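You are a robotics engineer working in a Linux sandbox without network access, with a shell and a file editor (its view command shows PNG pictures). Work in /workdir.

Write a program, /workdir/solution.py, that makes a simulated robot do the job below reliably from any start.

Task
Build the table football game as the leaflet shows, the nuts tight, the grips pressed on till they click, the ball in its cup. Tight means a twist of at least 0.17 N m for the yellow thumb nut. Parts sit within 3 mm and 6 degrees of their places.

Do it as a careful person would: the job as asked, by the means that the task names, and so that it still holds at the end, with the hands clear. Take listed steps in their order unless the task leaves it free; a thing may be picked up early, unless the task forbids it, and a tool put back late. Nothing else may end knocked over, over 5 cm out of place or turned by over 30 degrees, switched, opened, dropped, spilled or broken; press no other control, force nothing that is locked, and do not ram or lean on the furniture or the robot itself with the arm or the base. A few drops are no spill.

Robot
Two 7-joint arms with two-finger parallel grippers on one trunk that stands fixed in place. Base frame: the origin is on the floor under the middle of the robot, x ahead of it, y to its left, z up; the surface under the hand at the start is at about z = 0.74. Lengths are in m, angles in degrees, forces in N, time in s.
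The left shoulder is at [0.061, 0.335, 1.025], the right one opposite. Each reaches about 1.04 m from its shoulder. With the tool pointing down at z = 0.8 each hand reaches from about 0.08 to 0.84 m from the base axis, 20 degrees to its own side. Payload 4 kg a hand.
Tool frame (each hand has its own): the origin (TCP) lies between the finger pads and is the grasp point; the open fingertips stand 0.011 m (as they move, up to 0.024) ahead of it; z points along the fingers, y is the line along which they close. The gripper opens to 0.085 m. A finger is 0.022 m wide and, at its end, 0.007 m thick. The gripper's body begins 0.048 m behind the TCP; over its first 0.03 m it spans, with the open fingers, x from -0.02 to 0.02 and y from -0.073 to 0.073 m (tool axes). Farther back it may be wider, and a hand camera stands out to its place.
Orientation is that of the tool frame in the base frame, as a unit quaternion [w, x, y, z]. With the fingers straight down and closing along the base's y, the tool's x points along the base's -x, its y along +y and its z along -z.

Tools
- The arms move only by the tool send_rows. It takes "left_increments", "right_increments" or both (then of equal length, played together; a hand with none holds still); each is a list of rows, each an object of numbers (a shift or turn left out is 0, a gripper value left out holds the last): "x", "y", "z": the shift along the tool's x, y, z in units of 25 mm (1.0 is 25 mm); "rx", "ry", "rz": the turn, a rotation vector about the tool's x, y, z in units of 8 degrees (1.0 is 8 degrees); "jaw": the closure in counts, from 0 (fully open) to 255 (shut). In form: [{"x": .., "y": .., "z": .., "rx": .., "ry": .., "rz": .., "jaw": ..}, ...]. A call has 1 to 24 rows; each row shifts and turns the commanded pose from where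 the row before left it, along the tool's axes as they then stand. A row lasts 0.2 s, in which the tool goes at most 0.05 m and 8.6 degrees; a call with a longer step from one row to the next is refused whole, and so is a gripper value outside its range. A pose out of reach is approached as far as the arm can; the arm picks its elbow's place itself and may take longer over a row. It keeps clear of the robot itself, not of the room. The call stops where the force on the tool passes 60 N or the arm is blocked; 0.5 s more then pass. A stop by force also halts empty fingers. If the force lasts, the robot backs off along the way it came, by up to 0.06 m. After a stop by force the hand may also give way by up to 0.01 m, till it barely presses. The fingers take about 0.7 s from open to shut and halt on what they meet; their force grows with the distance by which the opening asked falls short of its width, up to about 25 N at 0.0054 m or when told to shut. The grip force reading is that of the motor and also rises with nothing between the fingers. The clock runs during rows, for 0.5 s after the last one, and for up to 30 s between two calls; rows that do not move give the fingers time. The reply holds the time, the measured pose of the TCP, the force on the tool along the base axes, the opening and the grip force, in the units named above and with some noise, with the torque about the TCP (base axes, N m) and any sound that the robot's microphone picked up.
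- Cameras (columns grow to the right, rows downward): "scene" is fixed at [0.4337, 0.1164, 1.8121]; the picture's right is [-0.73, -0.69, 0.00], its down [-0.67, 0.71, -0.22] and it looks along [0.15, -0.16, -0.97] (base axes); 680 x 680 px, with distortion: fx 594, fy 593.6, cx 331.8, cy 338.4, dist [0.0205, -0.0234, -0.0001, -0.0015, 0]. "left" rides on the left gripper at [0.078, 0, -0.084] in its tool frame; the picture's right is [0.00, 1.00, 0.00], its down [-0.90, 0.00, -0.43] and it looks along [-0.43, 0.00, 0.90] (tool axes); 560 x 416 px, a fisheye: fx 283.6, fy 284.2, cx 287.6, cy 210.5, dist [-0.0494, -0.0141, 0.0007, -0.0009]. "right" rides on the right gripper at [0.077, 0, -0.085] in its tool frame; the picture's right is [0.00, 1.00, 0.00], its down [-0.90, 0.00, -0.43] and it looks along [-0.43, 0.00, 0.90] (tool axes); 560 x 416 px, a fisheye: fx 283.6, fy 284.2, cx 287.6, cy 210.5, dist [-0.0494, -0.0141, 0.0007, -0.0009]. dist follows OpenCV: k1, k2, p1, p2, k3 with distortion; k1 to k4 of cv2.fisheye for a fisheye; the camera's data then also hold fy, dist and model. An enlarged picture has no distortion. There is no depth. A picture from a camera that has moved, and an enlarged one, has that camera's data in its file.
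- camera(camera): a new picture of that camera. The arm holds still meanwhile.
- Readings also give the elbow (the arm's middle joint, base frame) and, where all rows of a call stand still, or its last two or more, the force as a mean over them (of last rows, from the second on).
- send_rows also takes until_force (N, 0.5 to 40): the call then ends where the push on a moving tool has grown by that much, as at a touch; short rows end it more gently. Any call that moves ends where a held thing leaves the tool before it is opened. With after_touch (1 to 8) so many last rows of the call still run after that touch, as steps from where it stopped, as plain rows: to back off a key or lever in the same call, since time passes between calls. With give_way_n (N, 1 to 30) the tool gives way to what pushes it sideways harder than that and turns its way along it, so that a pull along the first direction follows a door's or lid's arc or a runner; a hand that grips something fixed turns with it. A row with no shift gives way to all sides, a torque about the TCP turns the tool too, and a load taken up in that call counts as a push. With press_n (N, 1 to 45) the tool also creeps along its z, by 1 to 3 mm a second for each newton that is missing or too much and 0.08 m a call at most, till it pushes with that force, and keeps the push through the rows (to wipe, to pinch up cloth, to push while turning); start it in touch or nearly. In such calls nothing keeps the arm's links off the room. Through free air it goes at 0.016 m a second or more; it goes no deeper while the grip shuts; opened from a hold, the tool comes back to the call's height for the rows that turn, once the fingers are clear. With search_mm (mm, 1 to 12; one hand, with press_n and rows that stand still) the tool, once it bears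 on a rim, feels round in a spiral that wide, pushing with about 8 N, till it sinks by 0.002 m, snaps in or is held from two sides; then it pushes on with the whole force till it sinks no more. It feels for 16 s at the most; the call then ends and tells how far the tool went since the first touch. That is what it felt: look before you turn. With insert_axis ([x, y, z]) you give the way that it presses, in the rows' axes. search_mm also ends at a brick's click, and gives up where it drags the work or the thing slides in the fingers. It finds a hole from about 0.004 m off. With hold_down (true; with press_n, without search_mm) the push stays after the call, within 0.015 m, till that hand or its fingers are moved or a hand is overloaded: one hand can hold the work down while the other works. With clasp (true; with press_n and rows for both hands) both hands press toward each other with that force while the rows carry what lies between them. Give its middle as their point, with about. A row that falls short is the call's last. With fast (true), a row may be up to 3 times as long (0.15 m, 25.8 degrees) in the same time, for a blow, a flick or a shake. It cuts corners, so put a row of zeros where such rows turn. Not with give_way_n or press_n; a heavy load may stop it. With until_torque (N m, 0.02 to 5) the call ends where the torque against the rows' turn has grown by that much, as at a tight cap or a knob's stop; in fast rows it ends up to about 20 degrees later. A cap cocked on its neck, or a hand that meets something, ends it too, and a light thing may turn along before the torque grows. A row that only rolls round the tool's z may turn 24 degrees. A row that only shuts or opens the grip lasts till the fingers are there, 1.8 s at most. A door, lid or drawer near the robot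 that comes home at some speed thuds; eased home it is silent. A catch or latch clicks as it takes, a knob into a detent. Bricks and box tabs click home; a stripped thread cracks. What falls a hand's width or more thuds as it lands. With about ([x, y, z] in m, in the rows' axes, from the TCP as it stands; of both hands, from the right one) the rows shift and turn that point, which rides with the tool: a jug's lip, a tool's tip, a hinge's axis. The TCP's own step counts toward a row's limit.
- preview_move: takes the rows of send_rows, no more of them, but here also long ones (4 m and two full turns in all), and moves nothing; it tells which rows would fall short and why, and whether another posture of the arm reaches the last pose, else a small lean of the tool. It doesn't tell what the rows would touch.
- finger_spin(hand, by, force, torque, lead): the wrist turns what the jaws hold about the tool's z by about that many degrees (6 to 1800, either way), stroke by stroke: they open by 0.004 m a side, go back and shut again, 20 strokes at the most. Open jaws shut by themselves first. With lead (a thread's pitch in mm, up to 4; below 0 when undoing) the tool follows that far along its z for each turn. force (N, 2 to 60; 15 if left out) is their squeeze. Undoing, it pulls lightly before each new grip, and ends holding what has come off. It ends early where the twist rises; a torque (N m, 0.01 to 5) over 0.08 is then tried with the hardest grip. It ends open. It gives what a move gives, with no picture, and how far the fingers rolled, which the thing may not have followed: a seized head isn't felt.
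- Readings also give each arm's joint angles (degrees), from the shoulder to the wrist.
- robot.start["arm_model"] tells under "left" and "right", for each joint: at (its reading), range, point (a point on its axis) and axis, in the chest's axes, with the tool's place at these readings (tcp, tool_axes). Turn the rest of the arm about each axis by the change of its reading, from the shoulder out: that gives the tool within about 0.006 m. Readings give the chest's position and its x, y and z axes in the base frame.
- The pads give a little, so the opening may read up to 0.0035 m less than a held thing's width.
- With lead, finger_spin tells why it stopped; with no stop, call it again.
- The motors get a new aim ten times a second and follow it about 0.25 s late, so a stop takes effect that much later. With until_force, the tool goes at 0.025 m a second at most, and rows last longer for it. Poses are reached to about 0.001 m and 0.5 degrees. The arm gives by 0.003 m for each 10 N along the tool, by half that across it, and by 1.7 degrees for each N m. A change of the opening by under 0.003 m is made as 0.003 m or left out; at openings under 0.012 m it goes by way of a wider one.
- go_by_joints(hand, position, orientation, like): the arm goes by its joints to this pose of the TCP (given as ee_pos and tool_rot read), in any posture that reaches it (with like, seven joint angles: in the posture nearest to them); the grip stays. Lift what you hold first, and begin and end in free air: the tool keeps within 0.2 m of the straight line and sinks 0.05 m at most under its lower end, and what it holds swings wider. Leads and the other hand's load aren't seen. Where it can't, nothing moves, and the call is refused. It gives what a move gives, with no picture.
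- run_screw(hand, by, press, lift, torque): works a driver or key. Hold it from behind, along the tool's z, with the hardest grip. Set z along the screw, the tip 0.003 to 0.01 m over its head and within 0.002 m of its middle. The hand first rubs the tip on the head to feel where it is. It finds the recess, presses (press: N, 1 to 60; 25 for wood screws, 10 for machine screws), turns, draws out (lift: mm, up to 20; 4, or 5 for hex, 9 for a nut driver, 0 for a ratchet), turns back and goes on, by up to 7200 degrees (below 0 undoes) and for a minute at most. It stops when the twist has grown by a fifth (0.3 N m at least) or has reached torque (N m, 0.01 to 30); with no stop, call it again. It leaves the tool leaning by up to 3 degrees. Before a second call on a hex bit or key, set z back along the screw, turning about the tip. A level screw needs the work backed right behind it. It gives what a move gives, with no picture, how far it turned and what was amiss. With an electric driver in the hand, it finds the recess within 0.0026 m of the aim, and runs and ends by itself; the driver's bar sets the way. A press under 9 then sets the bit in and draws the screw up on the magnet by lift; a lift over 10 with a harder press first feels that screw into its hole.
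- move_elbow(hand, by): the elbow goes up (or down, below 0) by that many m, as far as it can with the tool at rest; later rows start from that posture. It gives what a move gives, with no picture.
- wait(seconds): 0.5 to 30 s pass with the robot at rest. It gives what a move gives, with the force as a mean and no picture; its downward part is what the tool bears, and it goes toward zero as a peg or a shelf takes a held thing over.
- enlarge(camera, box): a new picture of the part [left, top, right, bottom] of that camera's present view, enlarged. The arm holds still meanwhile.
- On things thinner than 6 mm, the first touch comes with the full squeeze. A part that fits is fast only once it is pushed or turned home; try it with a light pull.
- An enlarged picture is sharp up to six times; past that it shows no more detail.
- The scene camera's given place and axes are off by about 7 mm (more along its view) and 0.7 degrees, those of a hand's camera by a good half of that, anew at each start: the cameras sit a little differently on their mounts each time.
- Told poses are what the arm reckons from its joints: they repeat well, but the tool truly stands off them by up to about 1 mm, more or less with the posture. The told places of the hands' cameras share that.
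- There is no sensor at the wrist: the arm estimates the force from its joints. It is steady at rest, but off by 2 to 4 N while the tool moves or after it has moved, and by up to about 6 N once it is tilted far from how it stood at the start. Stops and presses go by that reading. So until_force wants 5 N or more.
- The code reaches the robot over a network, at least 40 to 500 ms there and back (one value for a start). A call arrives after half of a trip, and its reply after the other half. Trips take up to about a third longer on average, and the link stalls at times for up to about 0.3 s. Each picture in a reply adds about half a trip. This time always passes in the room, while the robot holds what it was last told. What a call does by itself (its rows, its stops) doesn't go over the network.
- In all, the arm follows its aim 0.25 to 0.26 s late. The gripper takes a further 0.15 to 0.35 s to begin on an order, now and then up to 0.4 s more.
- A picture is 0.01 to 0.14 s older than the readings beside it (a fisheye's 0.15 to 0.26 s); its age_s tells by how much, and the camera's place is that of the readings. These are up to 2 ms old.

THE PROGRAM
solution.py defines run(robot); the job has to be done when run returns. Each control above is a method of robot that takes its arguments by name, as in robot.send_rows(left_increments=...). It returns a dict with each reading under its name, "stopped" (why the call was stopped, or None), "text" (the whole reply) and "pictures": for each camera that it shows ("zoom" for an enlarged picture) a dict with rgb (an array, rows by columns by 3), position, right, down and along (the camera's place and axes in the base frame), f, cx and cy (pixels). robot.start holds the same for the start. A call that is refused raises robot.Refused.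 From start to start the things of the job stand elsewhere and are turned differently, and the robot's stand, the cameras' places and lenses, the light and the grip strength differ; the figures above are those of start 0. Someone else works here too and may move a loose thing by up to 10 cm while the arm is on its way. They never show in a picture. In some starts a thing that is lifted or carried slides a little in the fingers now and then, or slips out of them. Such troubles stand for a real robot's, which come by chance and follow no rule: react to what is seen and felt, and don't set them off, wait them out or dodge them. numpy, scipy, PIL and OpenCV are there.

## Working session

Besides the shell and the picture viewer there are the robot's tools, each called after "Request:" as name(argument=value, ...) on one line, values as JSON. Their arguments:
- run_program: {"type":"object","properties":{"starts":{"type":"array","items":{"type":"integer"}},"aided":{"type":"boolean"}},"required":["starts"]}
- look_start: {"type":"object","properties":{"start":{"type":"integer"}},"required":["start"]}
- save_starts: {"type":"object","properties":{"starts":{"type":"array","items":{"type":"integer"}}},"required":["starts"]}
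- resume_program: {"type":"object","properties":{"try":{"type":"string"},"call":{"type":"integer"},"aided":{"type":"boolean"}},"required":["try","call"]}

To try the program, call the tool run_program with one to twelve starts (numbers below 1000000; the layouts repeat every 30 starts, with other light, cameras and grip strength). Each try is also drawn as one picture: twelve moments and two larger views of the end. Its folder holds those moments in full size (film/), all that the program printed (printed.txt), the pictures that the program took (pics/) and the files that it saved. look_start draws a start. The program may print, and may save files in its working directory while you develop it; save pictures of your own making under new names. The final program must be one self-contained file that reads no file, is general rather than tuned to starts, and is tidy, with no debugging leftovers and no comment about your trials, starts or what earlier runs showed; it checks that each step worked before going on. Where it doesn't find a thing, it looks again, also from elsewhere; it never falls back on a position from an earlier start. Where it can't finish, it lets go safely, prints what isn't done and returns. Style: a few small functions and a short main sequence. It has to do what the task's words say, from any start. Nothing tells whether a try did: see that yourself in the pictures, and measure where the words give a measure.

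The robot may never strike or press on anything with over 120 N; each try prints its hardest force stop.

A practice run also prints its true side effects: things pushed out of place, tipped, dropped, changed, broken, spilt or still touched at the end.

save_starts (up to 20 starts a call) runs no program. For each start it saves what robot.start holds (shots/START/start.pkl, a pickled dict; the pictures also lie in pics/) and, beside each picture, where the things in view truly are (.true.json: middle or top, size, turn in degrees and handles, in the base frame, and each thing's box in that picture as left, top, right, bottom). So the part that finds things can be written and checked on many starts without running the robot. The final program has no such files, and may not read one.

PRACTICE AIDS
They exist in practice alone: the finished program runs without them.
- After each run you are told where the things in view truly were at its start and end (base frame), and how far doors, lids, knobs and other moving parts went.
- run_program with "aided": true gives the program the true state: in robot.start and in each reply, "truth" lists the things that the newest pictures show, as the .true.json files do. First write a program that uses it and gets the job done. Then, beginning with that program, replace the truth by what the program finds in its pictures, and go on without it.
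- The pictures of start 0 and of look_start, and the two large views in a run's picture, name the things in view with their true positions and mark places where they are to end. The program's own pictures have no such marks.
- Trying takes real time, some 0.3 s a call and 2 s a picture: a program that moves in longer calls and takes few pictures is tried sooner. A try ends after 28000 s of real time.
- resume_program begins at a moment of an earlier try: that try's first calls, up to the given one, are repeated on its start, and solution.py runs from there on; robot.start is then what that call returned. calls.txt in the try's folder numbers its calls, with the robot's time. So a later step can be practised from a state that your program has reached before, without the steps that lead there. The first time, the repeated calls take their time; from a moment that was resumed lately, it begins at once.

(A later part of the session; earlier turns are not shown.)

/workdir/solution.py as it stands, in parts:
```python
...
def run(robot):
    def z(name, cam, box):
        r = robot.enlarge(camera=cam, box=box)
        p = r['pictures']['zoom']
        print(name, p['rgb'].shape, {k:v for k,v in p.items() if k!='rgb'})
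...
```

View /workdir/runs/004_start1/film.png

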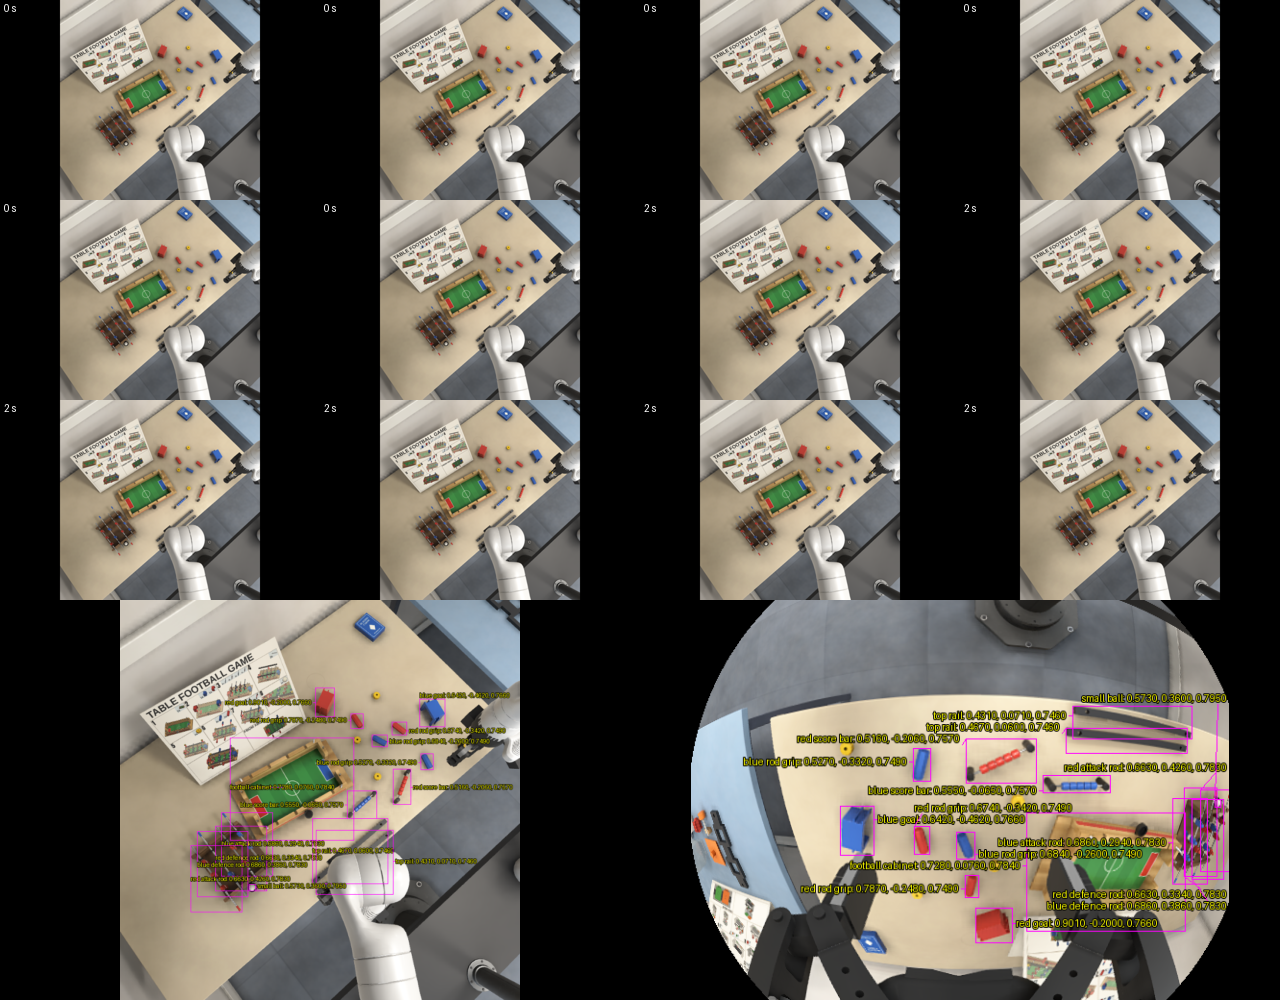

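View /workdir/runs/004_start1/pics/001_zoom.png

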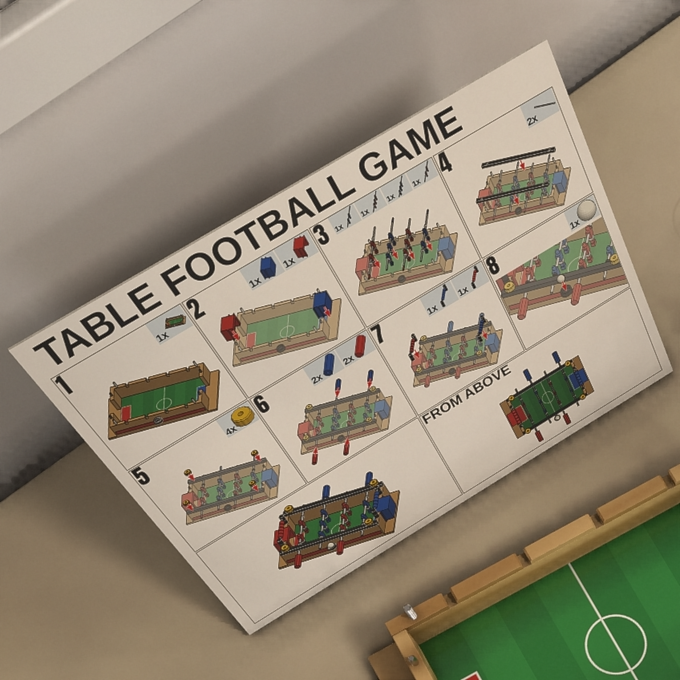

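View /workdir/runs/004_start1/pics/002_zoom.png

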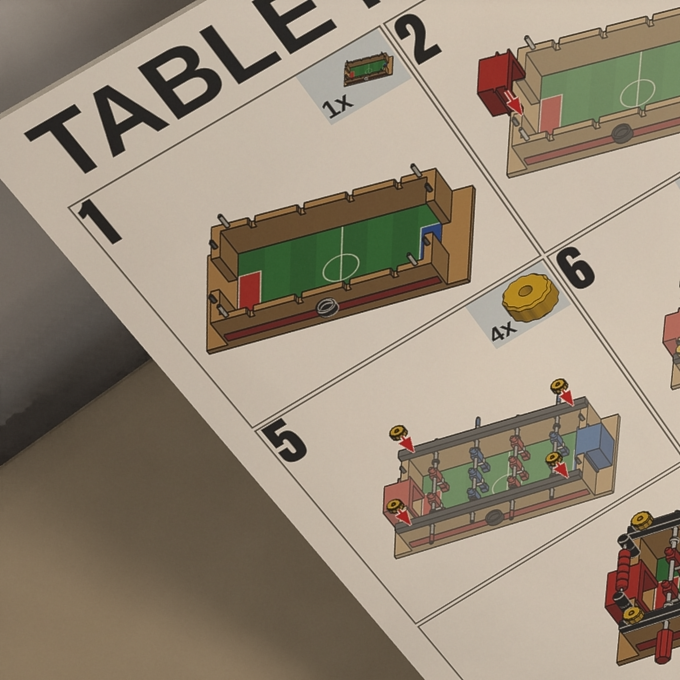

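View /workdir/runs/004_start1/pics/007_zoom.png

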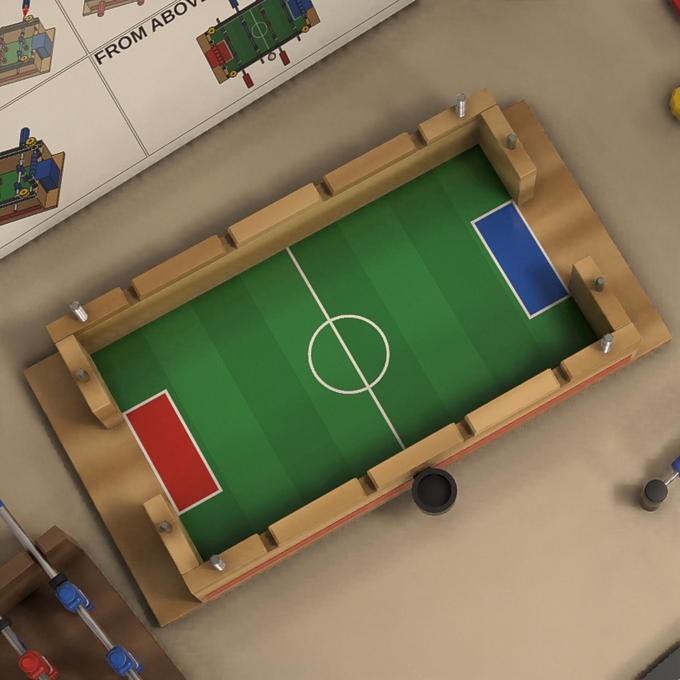

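View /workdir/runs/004_start1/pics/008_zoom.png

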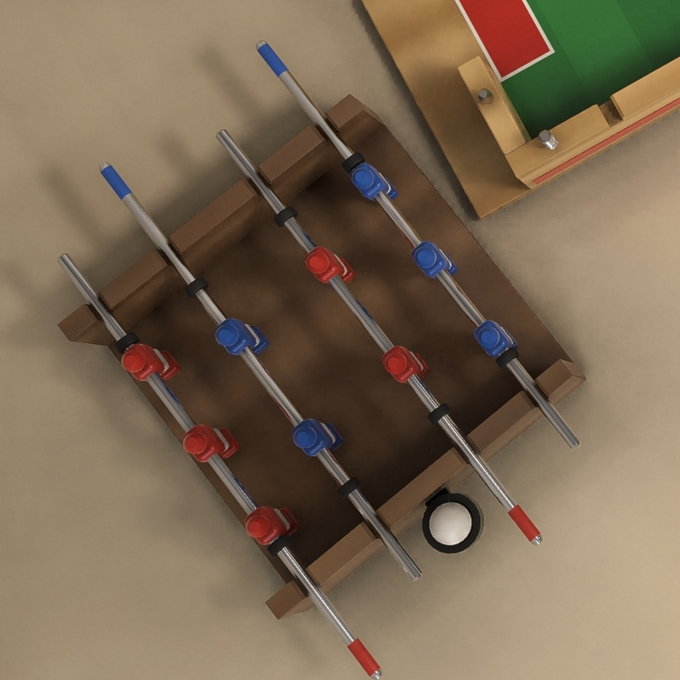

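View /workdir/runs/004_start1/pics/009_zoom.png

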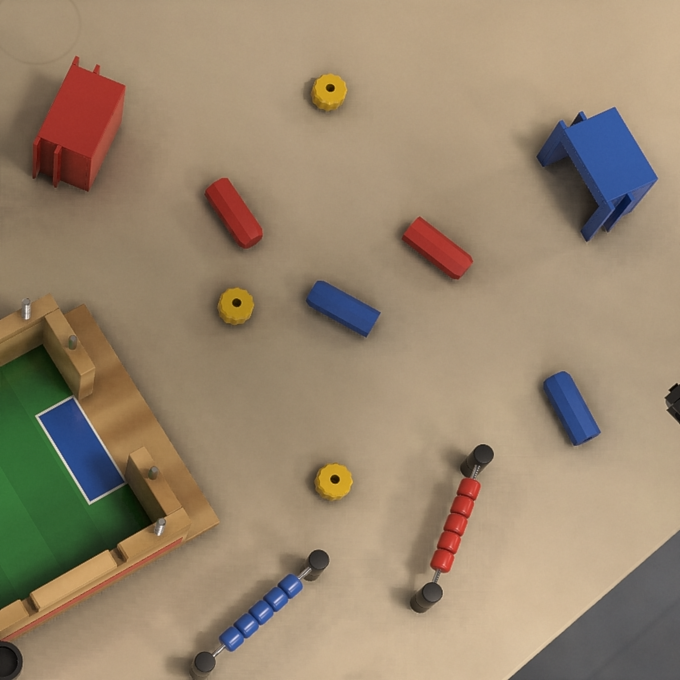

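View /workdir/runs/004_start1/pics/003_zoom.png

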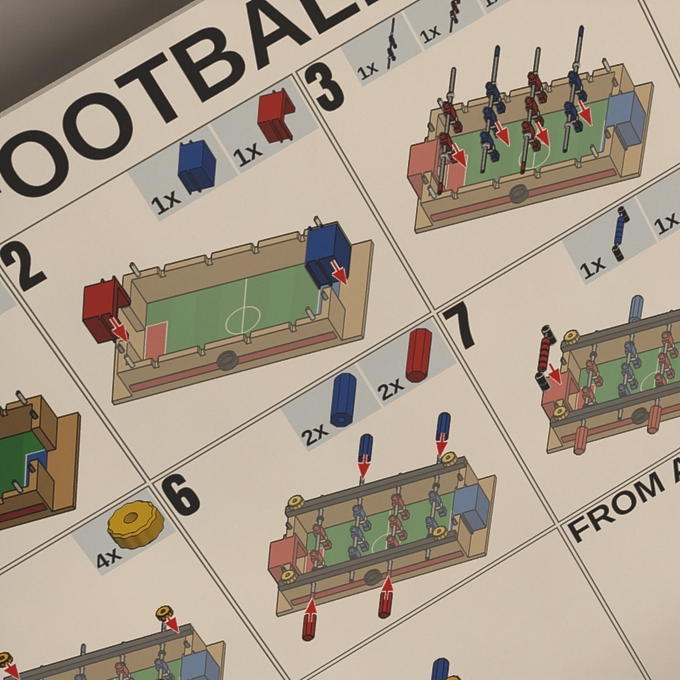

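View /workdir/runs/004_start1/pics/004_zoom.png

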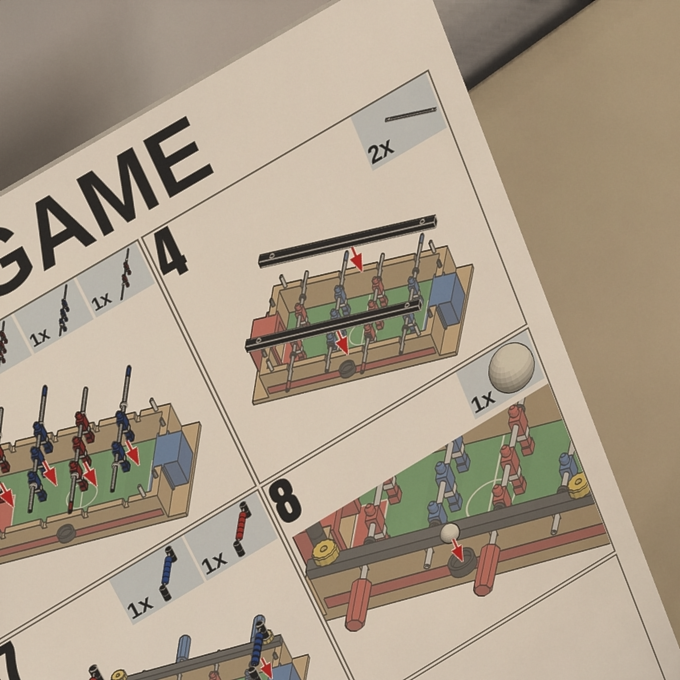

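View /workdir/runs/004_start1/pics/005_zoom.png

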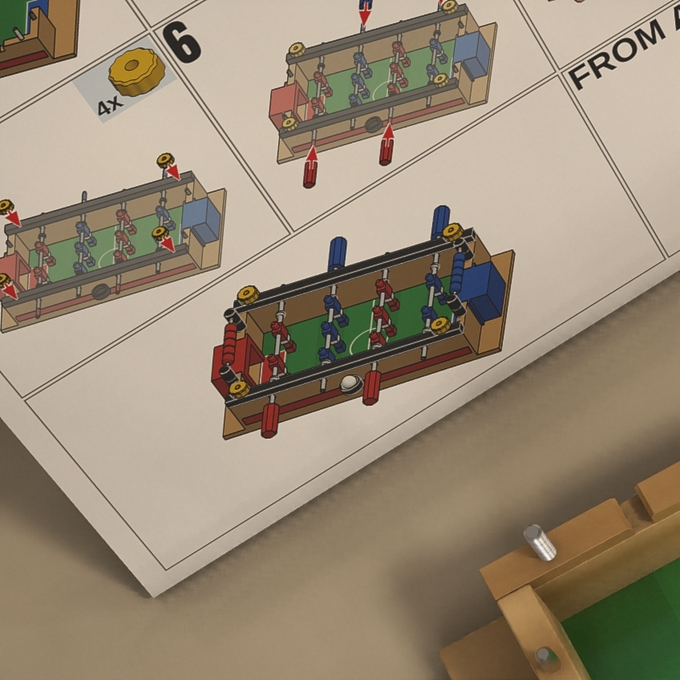

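View /workdir/runs/004_start1/pics/006_zoom.png

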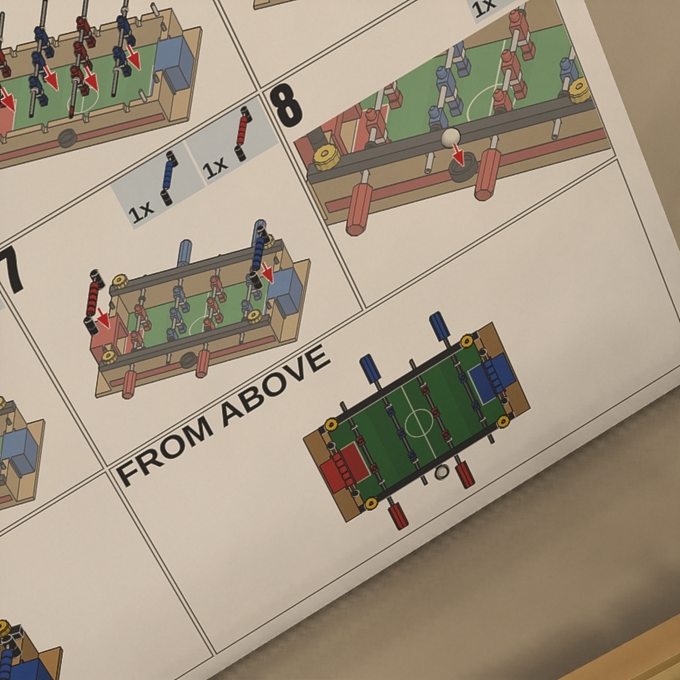

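```bash
cd /workdir; mkdir -p dev; cat > dev/mont.py <<'E'
import pickle, numpy as np, cv2, json
ims=[]
for s in range(30):
    d=pickle.load(open(f'shots/{s}/start.pkl','rb'))
    im=d['pictures']['scene']['rgb'][:,:,::-1].copy()
    im=cv2.resize(im,(400,400),interpolation=cv2.INTER_AREA)
    cv2.putText(im,str(s),(5,25),0,0.9,(0,255,255),2)
    ims.append(im)
    t=json.load(open(f'shots/{s}/pics/000_scene.true.json'))['things']
    p=d['pictures']['scene']
    print(s,'cam',p['position'],p['along'],p['f'],p['rgb'].shape,'L',d['left_ee_pos'],'R',d['right_ee_pos'],d['chest position'])
    print('   ',' | '.join(f"{''.join(w[0] for w in x['name'].split())} {x['centre'][0]:.2f},{x['centre'][1]:.2f},{x['yaw']:.0f}" for x in t), t[0]['foot_top_z'],t[0]['size'])
for k in range(2):
    rows=[np.hstack(ims[k*15+i*5:k*15+i*5+5]) for i in range(3)]
    cv2.imwrite(f'dev/m{k}.png',np.vstack(rows))
E
python3 dev/mont.py
```

```text
0 cam [0.4337 0.1164 1.8121] [ 0.1542 -0.1634 -0.9744] 594.0 (680, 680, 3) L [0.5371, 0.0841, 0.9948] R [0.5418, -0.4435, 1.0216] [-0.0001, 0.0002, 1.0248]
    fc 0.68,-0.04,-88 | rdr 0.66,0.23,-90 | bar 0.69,0.19,90 | rar 0.66,0.33,-90 | bdr 0.69,0.29,90 | rg 0.89,-0.21,156 | rsb 0.50,-0.51,-135 | tr 0.46,-0.02,95 | bg 0.55,-0.30,161 | bsb 0.46,-0.25,-31 | tr 0.53,-0.06,-92 | sb 0.57,0.26,-90 | rrg 0.79,-0.30,-80 | brg 0.71,-0.35,60 | rrg 0.62,-0.45,-70 | brg 0.53,-0.41,81 [0.74, 0.828] [0.362, 0.214, 0.088]
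1 cam [0.4811 0.1984 1.8334] [ 0.1735 -0.1449 -0.9741] 579.5 (680, 680, 3) L [0.4355, 0.149, 1.0612] R [0.4773, -0.2597, 1.0829] [-0.0001, 0.0001, 1.0249]
    fc 0.73,0.08,-100 | rdr 0.66,0.33,-90 | bar 0.69,0.29,90 | rar 0.66,0.43,-90 | bdr 0.69,0.39,90 | rg 0.90,-0.20,-154 | rsb 0.52,-0.21,28 | tr 0.47,0.06,-90 | bg 0.64,-0.46,-104 | bsb 0.56,-0.07,-178 | tr 0.43,0.07,-91 | sb 0.57,0.36,-90 | rrg 0.79,-0.25,-99 | brg 0.68,-0.26,109 | rrg 0.67,-0.34,-81 | brg 0.53,-0.33,74 [0.74, 0.828] [0.362, 0.214, 0.088]
2 cam [ 0.4523 -0.0415  1.8888] [ 0.0945  0.0234 -0.9952] 641.7 (680, 680, 3) L [0.5156, 0.1718, 1.0282] R [0.5327, -0.3015, 0.9964] [0.0, -0.0001, 1.0248]
    fc 0.69,0.07,-87 | rdr 0.66,0.33,-90 | bar 0.69,0.29,90 | rar 0.66,0.43,-90 | bdr 0.69,0.39,90 | rg 0.72,-0.38,36 | rsb 0.48,-0.19,175 | tr 0.46,0.06,-90 | bg 0.57,-0.39,-127 | bsb 0.55,-0.20,-25 | tr 0.53,0.08,-98 | sb 0.57,0.36,-90 | rrg 0.72,-0.29,-90 | brg 0.65,-0.19,91 | rrg 0.60,-0.30,-104 | brg 0.50,-0.30,121 [0.74, 0.828] [0.362, 0.214, 0.088]
3 cam [0.0872 0.685  1.1837] [ 0.6365 -0.6668 -0.3876] 643.3 (680, 680, 3) L [0.5171, 0.1661, 1.0349] R [0.5409, -0.3588, 0.9962] [0.0002, 0.0, 1.0247]
    fc 0.68,0.04,-92 | rdr 0.66,0.33,-90 | bar 0.69,0.29,90 | rar 0.66,0.43,-90 | bdr 0.69,0.39,90 | rg 0.70,-0.20,0 | rsb 0.50,-0.18,-7 | tr 0.47,0.09,-89 | bg 0.66,-0.41,-134 | bsb 0.54,-0.19,0 | tr 0.52,0.13,-83 | sb 0.57,0.36,-90 | rrg 0.76,-0.26,-62 | brg 0.63,-0.33,108 | rrg 0.55,-0.33,-91 | brg 0.48,-0.33,120 [0.74, 0.828] [0.362, 0.214, 0.088]
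4 cam [ 0.4679 -0.1101  1.8834] [ 0.1219  0.0916 -0.9883] 601.5 (680, 680, 3) L [0.4662, 0.2786, 1.0364] R [0.4335, -0.1535, 1.0571] [-0.0001, 0.0001, 1.0248]
    fc 0.66,0.18,-90 | rdr 0.66,0.43,-90 | bar 0.69,0.39,90 | rar 0.66,0.53,-90 | bdr 0.69,0.49,90 | rg 0.81,-0.21,-88 | rsb 0.48,-0.28,-74 | tr 0.46,0.18,91 | bg 0.64,-0.40,15 | bsb 0.63,-0.11,30 | tr 0.50,0.19,-93 | sb 0.57,0.46,-90 | rrg 0.76,-0.07,-100 | brg 0.66,-0.20,113 | rrg 0.59,-0.21,-76 | brg 0.51,-0.20,65 [0.74, 0.828] [0.362, 0.214, 0.088]
5 cam [0.4405 0.2381 1.8078] [ 0.1893 -0.1604 -0.9687] 638.4 (680, 680, 3) L [0.4432, 0.1214, 1.0904] R [0.4952, -0.2249, 1.017] [-0.0, 0.0, 1.0249]
    fc 0.71,0.07,-89 | rdr 0.66,0.33,-90 | bar 0.69,0.29,90 | rar 0.66,0.43,-90 | bdr 0.69,0.39,90 | rg 0.65,-0.18,123 | rsb 0.55,-0.47,-74 | tr 0.48,0.03,-90 | bg 0.84,-0.17,92 | bsb 0.58,-0.25,86 | tr 0.56,0.06,-89 | sb 0.57,0.36,-90 | rrg 0.80,-0.23,-75 | brg 0.74,-0.30,112 | rrg 0.67,-0.31,-69 | brg 0.46,-0.31,62 [0.74, 0.828] [0.362, 0.214, 0.088]
6 cam [ 0.5022 -0.0795  1.8952] [ 0.1429  0.0287 -0.9893] 563.7 (680, 680, 3) L [0.4493, 0.0961, 1.0868] R [0.4822, -0.2512, 1.0232] [-0.0001, -0.0, 1.0247]
    fc 0.74,0.03,-94 | rdr 0.71,0.33,-90 | bar 0.74,0.29,90 | rar 0.71,0.43,-90 | bdr 0.74,0.39,90 | rg 0.65,-0.21,101 | rsb 0.57,-0.20,-4 | tr 0.50,0.03,-92 | bg 0.67,-0.46,-161 | bsb 0.54,-0.44,52 | tr 0.59,0.11,-88 | sb 0.62,0.36,-90 | rrg 0.76,-0.31,-89 | brg 0.76,-0.24,57 | rrg 0.69,-0.29,-77 | brg 0.59,-0.32,109 [0.74, 0.828] [0.362, 0.214, 0.088]
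7 cam [0.4513 0.2864 1.8277] [ 0.1351 -0.2898 -0.9475] 587.9 (680, 680, 3) L [0.5243, 0.1442, 1.0299] R [0.4989, -0.2159, 1.0445] [-0.0, 0.0, 1.0249]
    fc 0.72,0.07,-100 | rdr 0.66,0.33,-90 | bar 0.69,0.29,90 | rar 0.66,0.43,-90 | bdr 0.69,0.39,90 | rg 0.72,-0.39,-46 | rsb 0.49,-0.20,6 | tr 0.47,0.06,87 | bg 0.59,-0.46,24 | bsb 0.54,-0.14,4 | tr 0.53,0.11,-93 | sb 0.57,0.36,-90 | rrg 0.79,-0.29,-109 | brg 0.66,-0.29,71 | rrg 0.56,-0.30,-104 | brg 0.47,-0.30,81 [0.74, 0.828] [0.362, 0.214, 0.088]
8 cam [0.4553 0.3081 1.8339] [ 0.1788 -0.1838 -0.9666] 621.3 (680, 680, 3) L [0.4952, 0.2238, 1.0218] R [0.5152, -0.1724, 1.0187] [-0.0001, 0.0001, 1.0249]
    fc 0.71,0.15,-68 | rdr 0.66,0.43,-90 | bar 0.69,0.39,90 | rar 0.66,0.53,-90 | bdr 0.69,0.49,90 | rg 0.59,-0.12,159 | rsb 0.65,-0.41,31 | tr 0.46,0.20,89 | bg 0.85,-0.18,149 | bsb 0.82,-0.31,71 | tr 0.52,0.18,-91 | sb 0.57,0.46,-90 | rrg 0.73,-0.11,-127 | brg 0.73,-0.19,103 | rrg 0.47,-0.14,-118 | brg 0.55,-0.22,119 [0.74, 0.828] [0.362, 0.214, 0.088]
9 cam [ 0.3761 -0.0592  1.8536] [ 0.2754  0.0279 -0.9609] 637.7 (680, 680, 3) L [0.447, 0.1073, 1.0369] R [0.4723, -0.2702, 1.0454] [-0.0001, -0.0001, 1.0247]
    fc 0.72,0.03,83 | rdr 0.66,0.28,-90 | bar 0.69,0.24,90 | rar 0.66,0.38,-90 | bdr 0.69,0.34,90 | rg 0.57,-0.25,99 | rsb 0.48,-0.23,-22 | tr 0.45,0.02,88 | bg 0.77,-0.24,163 | bsb 0.51,-0.49,99 | tr 0.51,0.00,-89 | sb 0.57,0.31,-90 | rrg 0.72,-0.35,-97 | brg 0.66,-0.25,83 | rrg 0.63,-0.34,-64 | brg 0.48,-0.33,72 [0.74, 0.828] [0.362, 0.214, 0.088]
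10 cam [ 0.1302 -0.7595  1.4026] [ 0.5041  0.5751 -0.6443] 718.4 (680, 680, 3) L [0.4461, 0.1076, 1.0595] R [0.4651, -0.2815, 1.0926] [-0.0002, -0.0001, 1.0248]
    fc 0.68,-0.04,-91 | rdr 0.66,0.23,-90 | bar 0.69,0.19,90 | rar 0.66,0.33,-90 | bdr 0.69,0.29,90 | rg 0.61,-0.31,68 | rsb 0.55,-0.57,69 | tr 0.45,-0.04,-87 | bg 0.78,-0.31,-158 | bsb 0.49,-0.27,0 | tr 0.51,-0.05,-87 | sb 0.57,0.26,-90 | rrg 0.76,-0.40,-101 | brg 0.65,-0.39,92 | rrg 0.59,-0.45,-107 | brg 0.55,-0.38,80 [0.74, 0.828] [0.362, 0.214, 0.088]
11 cam [0.4784 0.2107 1.8364] [ 0.177  -0.1636 -0.9705] 539.1 (680, 680, 3) L [0.5114, 0.1821, 1.0064] R [0.5327, -0.3311, 0.9967] [0.0001, 0.0001, 1.0248]
    fc 0.71,0.06,-92 | rdr 0.66,0.33,-90 | bar 0.69,0.29,90 | rar 0.66,0.43,-90 | bdr 0.69,0.39,90 | rg 0.56,-0.23,111 | rsb 0.80,-0.17,-84 | tr 0.47,0.15,90 | bg 0.88,-0.35,-85 | bsb 0.46,-0.10,172 | tr 0.52,0.01,-96 | sb 0.57,0.36,-90 | rrg 0.71,-0.32,-72 | brg 0.66,-0.18,117 | rrg 0.46,-0.21,-81 | brg 0.59,-0.33,81 [0.74, 0.828] [0.362, 0.214, 0.088]
12 cam [ 0.4603 -0.0304  1.8306] [ 0.244   0.0819 -0.9663] 640.2 (680, 680, 3) L [0.4804, 0.2535, 1.0653] R [0.4856, -0.2445, 1.0502] [0.0001, -0.0, 1.0249]
    fc 0.72,0.12,-86 | rdr 0.71,0.38,-90 | bar 0.74,0.34,90 | rar 0.71,0.48,-90 | bdr 0.74,0.44,90 | rg 0.72,-0.13,90 | rsb 0.51,-0.14,3 | tr 0.51,0.09,-84 | bg 0.85,-0.19,84 | bsb 0.56,-0.12,177 | tr 0.57,0.12,-88 | sb 0.62,0.41,-90 | rrg 0.73,-0.20,-69 | brg 0.72,-0.26,110 | rrg 0.64,-0.24,-120 | brg 0.56,-0.27,85 [0.74, 0.828] [0.362, 0.214, 0.088]
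13 cam [0.45  0.132 1.837] [ 0.1536 -0.1189 -0.981 ] 608.6 (680, 680, 3) L [0.453, 0.0778, 1.0976] R [0.5048, -0.3114, 1.0336] [-0.0001, 0.0001, 1.0249]
    fc 0.78,-0.01,88 | rdr 0.66,0.28,-90 | bar 0.69,0.24,90 | rar 0.66,0.38,-90 | bdr 0.69,0.34,90 | rg 0.67,-0.25,18 | rsb 0.66,-0.44,-169 | tr 0.47,0.05,-93 | bg 0.58,-0.12,113 | bsb 0.56,-0.24,-31 | tr 0.51,0.01,-90 | sb 0.57,0.31,-90 | rrg 0.72,-0.33,-71 | brg 0.64,-0.33,83 | rrg 0.55,-0.34,-115 | brg 0.52,-0.40,75 [0.74, 0.828] [0.362, 0.214, 0.088]
14 cam [0.3024 0.7088 1.449 ] [ 0.401  -0.6239 -0.6708] 677.7 (680, 680, 3) L [0.5108, 0.1861, 1.0478] R [0.4873, -0.318, 1.0461] [0.0001, 0.0001, 1.0249]
    fc 0.69,0.05,-91 | rdr 0.66,0.33,-90 | bar 0.69,0.29,90 | rar 0.66,0.43,-90 | bdr 0.69,0.39,90 | rg 0.61,-0.22,-36 | rsb 0.63,-0.46,5 | tr 0.46,0.07,-93 | bg 0.77,-0.19,-70 | bsb 0.53,-0.17,2 | tr 0.56,0.06,-89 | sb 0.57,0.36,-90 | rrg 0.71,-0.31,-86 | brg 0.63,-0.32,88 | rrg 0.55,-0.31,-96 | brg 0.55,-0.36,118 [0.74, 0.828] [0.362, 0.214, 0.088]
15 cam [ 0.4878 -0.3535  1.808 ] [ 0.1849  0.2802 -0.9419] 585.8 (680, 680, 3) L [0.443, 0.123, 1.0799] R [0.4982, -0.2173, 1.0604] [0.0002, 0.0001, 1.0246]
    fc 0.73,0.08,-100 | rdr 0.66,0.33,-90 | bar 0.69,0.29,90 | rar 0.66,0.43,-90 | bdr 0.69,0.39,90 | rg 0.71,-0.22,-12 | rsb 0.47,-0.19,-22 | tr 0.45,0.08,-87 | bg 0.67,-0.38,-3 | bsb 0.54,-0.20,7 | tr 0.57,0.05,91 | sb 0.57,0.36,-90 | rrg 0.60,-0.22,-98 | brg 0.68,-0.30,107 | rrg 0.56,-0.32,-115 | brg 0.49,-0.33,93 [0.74, 0.828] [0.362, 0.214, 0.088]
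16 cam [ 0.2018 -0.6803  1.9335] [ 0.3256  0.4816 -0.8137] 828.4 (680, 680, 3) L [0.5189, 0.1608, 1.0388] R [0.5428, -0.3251, 1.0031] [-0.0, -0.0002, 1.0248]
    fc 0.78,0.02,-85 | rdr 0.71,0.33,-90 | bar 0.74,0.29,90 | rar 0.71,0.43,-90 | bdr 0.74,0.39,90 | rg 0.70,-0.45,-114 | rsb 0.54,-0.19,2 | tr 0.53,0.07,-90 | bg 0.86,-0.25,129 | bsb 0.59,-0.20,16 | tr 0.58,0.10,-86 | sb 0.62,0.36,-90 | rrg 0.76,-0.21,-90 | brg 0.71,-0.32,57 | rrg 0.60,-0.29,-91 | brg 0.51,-0.31,95 [0.74, 0.828] [0.362, 0.214, 0.088]
17 cam [0.3236 0.2018 1.8771] [ 0.2509 -0.1287 -0.9594] 702.7 (680, 680, 3) L [0.4286, 0.167, 1.1014] R [0.4755, -0.2635, 1.0609] [-0.0003, -0.0001, 1.0248]
    fc 0.76,0.08,93 | rdr 0.66,0.33,-90 | bar 0.69,0.29,90 | rar 0.66,0.43,-90 | bdr 0.69,0.39,90 | rg 0.54,-0.39,-95 | rsb 0.53,-0.20,8 | tr 0.58,0.12,-82 | bg 0.68,-0.21,-71 | bsb 0.85,-0.18,157 | tr 0.47,0.39,-92 | sb 0.57,0.36,-90 | rrg 0.71,-0.29,-72 | brg 0.63,-0.29,87 | rrg 0.47,-0.22,-79 | brg 0.50,-0.30,74 [0.74, 0.828] [0.362, 0.214, 0.088]
18 cam [0.4779 0.0415 1.8621] [ 0.0927 -0.0659 -0.9935] 539.4 (680, 680, 3) L [0.5241, 0.1445, 1.0229] R [0.5119, -0.3627, 1.0346] [-0.0001, 0.0002, 1.0248]
    fc 0.71,0.07,-180 | rdr 0.66,0.33,-90 | bar 0.69,0.29,90 | rar 0.66,0.43,-90 | bdr 0.69,0.39,90 | rg 0.84,-0.23,1 | rsb 0.61,-0.18,-31 | tr 0.49,0.05,-84 | bg 0.67,-0.47,138 | bsb 0.49,-0.19,7 | tr 0.44,0.03,90 | sb 0.57,0.36,-90 | rrg 0.72,-0.27,-85 | brg 0.64,-0.33,127 | rrg 0.57,-0.32,-66 | brg 0.46,-0.30,93 [0.74, 0.828] [0.362, 0.214, 0.088]
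19 cam [ 0.4742 -0.263   1.8657] [ 0.121   0.1811 -0.976 ] 555.2 (680, 680, 3) L [0.5335, 0.1036, 1.0029] R [0.4681, -0.2764, 1.0936] [0.0001, 0.0, 1.0249]
    fc 0.72,-0.03,-78 | rdr 0.66,0.23,-90 | bar 0.69,0.19,90 | rar 0.66,0.33,-90 | bdr 0.69,0.29,90 | rg 0.57,-0.29,7 | rsb 0.76,-0.46,-100 | tr 0.48,0.08,-89 | bg 0.90,-0.29,129 | bsb 0.49,-0.55,55 | tr 0.53,-0.06,-88 | sb 0.57,0.26,-90 | rrg 0.72,-0.38,-93 | brg 0.74,-0.29,57 | rrg 0.63,-0.45,-114 | brg 0.55,-0.44,74 [0.74, 0.828] [0.362, 0.214, 0.088]
20 cam [0.6363 0.7986 1.5677] [ 0.0389 -0.6545 -0.7551] 616.0 (680, 680, 3) L [0.499, 0.2163, 1.0075] R [0.517, -0.1683, 1.0359] [0.0001, 0.0, 1.0247]
    fc 0.73,0.18,-91 | rdr 0.66,0.43,-90 | bar 0.69,0.39,90 | rar 0.66,0.53,-90 | bdr 0.69,0.49,90 | rg 0.83,-0.08,-153 | rsb 0.45,-0.08,2 | tr 0.47,0.18,-95 | bg 0.77,-0.29,82 | bsb 0.62,-0.12,55 | tr 0.56,0.10,-80 | sb 0.57,0.46,-90 | rrg 0.80,-0.20,-83 | brg 0.65,-0.20,60 | rrg 0.65,-0.26,-108 | brg 0.55,-0.24,91 [0.74, 0.828] [0.362, 0.214, 0.088]
21 cam [0.2727 0.6712 1.5192] [ 0.4074 -0.5635 -0.7187] 665.7 (680, 680, 3) L [0.4361, 0.1458, 1.0746] R [0.4732, -0.2675, 1.0441] [-0.0, 0.0002, 1.0247]
    fc 0.73,0.10,84 | rdr 0.66,0.38,-90 | bar 0.69,0.34,90 | rar 0.66,0.48,-90 | bdr 0.69,0.44,90 | rg 0.84,-0.28,70 | rsb 0.56,0.05,170 | tr 0.46,0.14,-92 | bg 0.69,-0.34,-82 | bsb 0.49,-0.14,17 | tr 0.51,0.11,-90 | sb 0.57,0.41,-90 | rrg 0.74,-0.27,-63 | brg 0.67,-0.16,60 | rrg 0.60,-0.23,-64 | brg 0.53,-0.26,83 [0.74, 0.828] [0.362, 0.214, 0.088]
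22 cam [ 0.3912 -0.0344  1.831 ] [ 0.2842  0.0167 -0.9586] 583.7 (680, 680, 3) L [0.5145, 0.1744, 1.0357] R [0.5688, -0.3894, 1.0077] [-0.0001, -0.0, 1.0247]
    fc 0.69,-0.01,-87 | rdr 0.66,0.23,-90 | bar 0.69,0.19,90 | rar 0.66,0.33,-90 | bdr 0.69,0.29,90 | rg 0.64,-0.30,-10 | rsb 0.63,-0.53,80 | tr 0.46,-0.06,-94 | bg 0.81,-0.28,-69 | bsb 0.48,-0.31,12 | tr 0.52,-0.02,88 | sb 0.57,0.26,-90 | rrg 0.83,-0.41,-72 | brg 0.63,-0.41,75 | rrg 0.57,-0.36,-104 | brg 0.55,-0.43,72 [0.74, 0.828] [0.362, 0.214, 0.088]
23 cam [0.4794 0.091  1.8326] [ 0.181  -0.0487 -0.9823] 626.1 (680, 680, 3) L [0.4267, 0.1722, 1.0593] R [0.4726, -0.2687, 1.0551] [0.0001, -0.0, 1.0249]
    fc 0.66,0.09,-88 | rdr 0.66,0.33,-90 | bar 0.69,0.29,90 | rar 0.66,0.43,-90 | bdr 0.69,0.39,90 | rg 0.65,-0.40,-95 | rsb 0.47,-0.20,29 | tr 0.44,0.06,-90 | bg 0.85,0.02,21 | bsb 0.62,-0.19,-161 | tr 0.51,0.08,-88 | sb 0.57,0.36,-90 | rrg 0.74,-0.25,-64 | brg 0.65,-0.33,76 | rrg 0.56,-0.31,-112 | brg 0.47,-0.30,67 [0.74, 0.828] [0.362, 0.214, 0.088]
24 cam [ 0.4774 -0.2359  1.8472] [ 0.1875  0.1556 -0.9699] 641.9 (680, 680, 3) L [0.4528, 0.0803, 1.0539] R [0.4638, -0.2833, 1.0742] [0.0001, -0.0001, 1.0248]
    fc 0.72,0.06,93 | rdr 0.66,0.33,-90 | bar 0.69,0.29,90 | rar 0.66,0.43,-90 | bdr 0.69,0.39,90 | rg 0.64,-0.21,13 | rsb 0.46,-0.13,146 | tr 0.47,0.10,95 | bg 0.82,-0.40,172 | bsb 0.55,-0.17,172 | tr 0.55,0.12,-82 | sb 0.57,0.36,-90 | rrg 0.78,-0.25,-82 | brg 0.64,-0.29,95 | rrg 0.49,-0.24,-73 | brg 0.52,-0.37,67 [0.74, 0.828] [0.362, 0.214, 0.088]
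25 cam [0.5004 0.0768 1.8448] [ 0.1412 -0.0707 -0.9874] 633.5 (680, 680, 3) L [0.4533, 0.0779, 1.0364] R [0.4668, -0.2786, 1.083] [0.0002, -0.0, 1.0247]
    fc 0.70,-0.00,-77 | rdr 0.66,0.28,-90 | bar 0.69,0.24,90 | rar 0.66,0.38,-90 | bdr 0.69,0.34,90 | rg 0.71,-0.27,-158 | rsb 0.49,-0.24,-176 | tr 0.47,0.04,-87 | bg 0.88,-0.26,95 | bsb 0.53,-0.43,95 | tr 0.52,0.01,-89 | sb 0.57,0.31,-90 | rrg 0.71,-0.35,-88 | brg 0.63,-0.36,76 | rrg 0.55,-0.36,-106 | brg 0.48,-0.37,79 [0.74, 0.828] [0.362, 0.214, 0.088]
26 cam [3.3610e-01 6.0000e-04 1.8273e+00] [ 0.3367  0.0114 -0.9415] 632.7 (680, 680, 3) L [0.4558, 0.0668, 1.0955] R [0.5189, -0.3521, 1.0142] [0.0002, 0.0002, 1.0248]
    fc 0.73,0.01,-97 | rdr 0.66,0.28,-90 | bar 0.69,0.24,90 | rar 0.66,0.38,-90 | bdr 0.69,0.34,90 | rg 0.53,-0.54,146 | rsb 0.43,-0.31,-177 | tr 0.56,0.06,-89 | bg 0.78,-0.28,-83 | bsb 0.65,-0.26,-47 | tr 0.52,-0.06,91 | sb 0.57,0.31,-90 | rrg 0.78,-0.35,-118 | brg 0.64,-0.38,91 | rrg 0.54,-0.29,-66 | brg 0.51,-0.35,88 [0.74, 0.828] [0.362, 0.214, 0.088]
27 cam [0.3219 0.3746 2.0971] [ 0.2438 -0.2445 -0.9385] 886.5 (680, 680, 3) L [0.4433, 0.1216, 1.0765] R [0.4909, -0.2335, 1.0227] [-0.0001, -0.0, 1.0247]
    fc 0.67,0.06,-93 | rdr 0.66,0.33,-90 | bar 0.69,0.29,90 | rar 0.66,0.43,-90 | bdr 0.69,0.39,90 | rg 0.62,-0.23,-87 | rsb 0.56,-0.40,-34 | tr 0.45,0.15,-90 | bg 0.69,-0.38,42 | bsb 0.62,-0.17,79 | tr 0.52,0.07,-88 | sb 0.57,0.36,-90 | rrg 0.73,-0.28,-85 | brg 0.66,-0.28,96 | rrg 0.48,-0.17,-88 | brg 0.47,-0.22,84 [0.74, 0.828] [0.362, 0.214, 0.088]
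28 cam [0.42   0.1867 1.8496] [ 0.1164 -0.2057 -0.9717] 553.7 (680, 680, 3) L [0.4314, 0.1593, 1.0586] R [0.4561, -0.2957, 1.098] [0.0001, -0.0001, 1.0249]
    fc 0.73,0.05,-69 | rdr 0.66,0.33,-90 | bar 0.69,0.29,90 | rar 0.66,0.43,-90 | bdr 0.69,0.39,90 | rg 0.54,-0.22,-5 | rsb 0.48,-0.18,-6 | tr 0.46,0.05,-90 | bg 0.58,-0.47,-3 | bsb 0.51,-0.39,100 | tr 0.53,0.11,-92 | sb 0.57,0.36,-90 | rrg 0.74,-0.23,-100 | brg 0.74,-0.34,91 | rrg 0.65,-0.26,-95 | brg 0.50,-0.32,67 [0.74, 0.828] [0.362, 0.214, 0.088]
29 cam [0.4999 0.0553 1.8482] [ 0.1184 -0.0875 -0.9891] 628.0 (680, 680, 3) L [0.4524, 0.0825, 1.0741] R [0.4492, -0.3061, 1.069] [0.0, 0.0, 1.0249]
    fc 0.73,0.03,-88 | rdr 0.66,0.28,-90 | bar 0.69,0.24,90 | rar 0.66,0.38,-90 | bdr 0.69,0.34,90 | rg 0.58,-0.24,12 | rsb 0.49,-0.19,-5 | tr 0.44,-0.03,-90 | bg 0.76,-0.41,57 | bsb 0.69,-0.52,120 | tr 0.54,0.07,-106 | sb 0.57,0.31,-90 | rrg 0.71,-0.22,-66 | brg 0.73,-0.33,82 | rrg 0.60,-0.40,-85 | brg 0.59,-0.34,94 [0.74, 0.828] [0.362, 0.214, 0.088]
```

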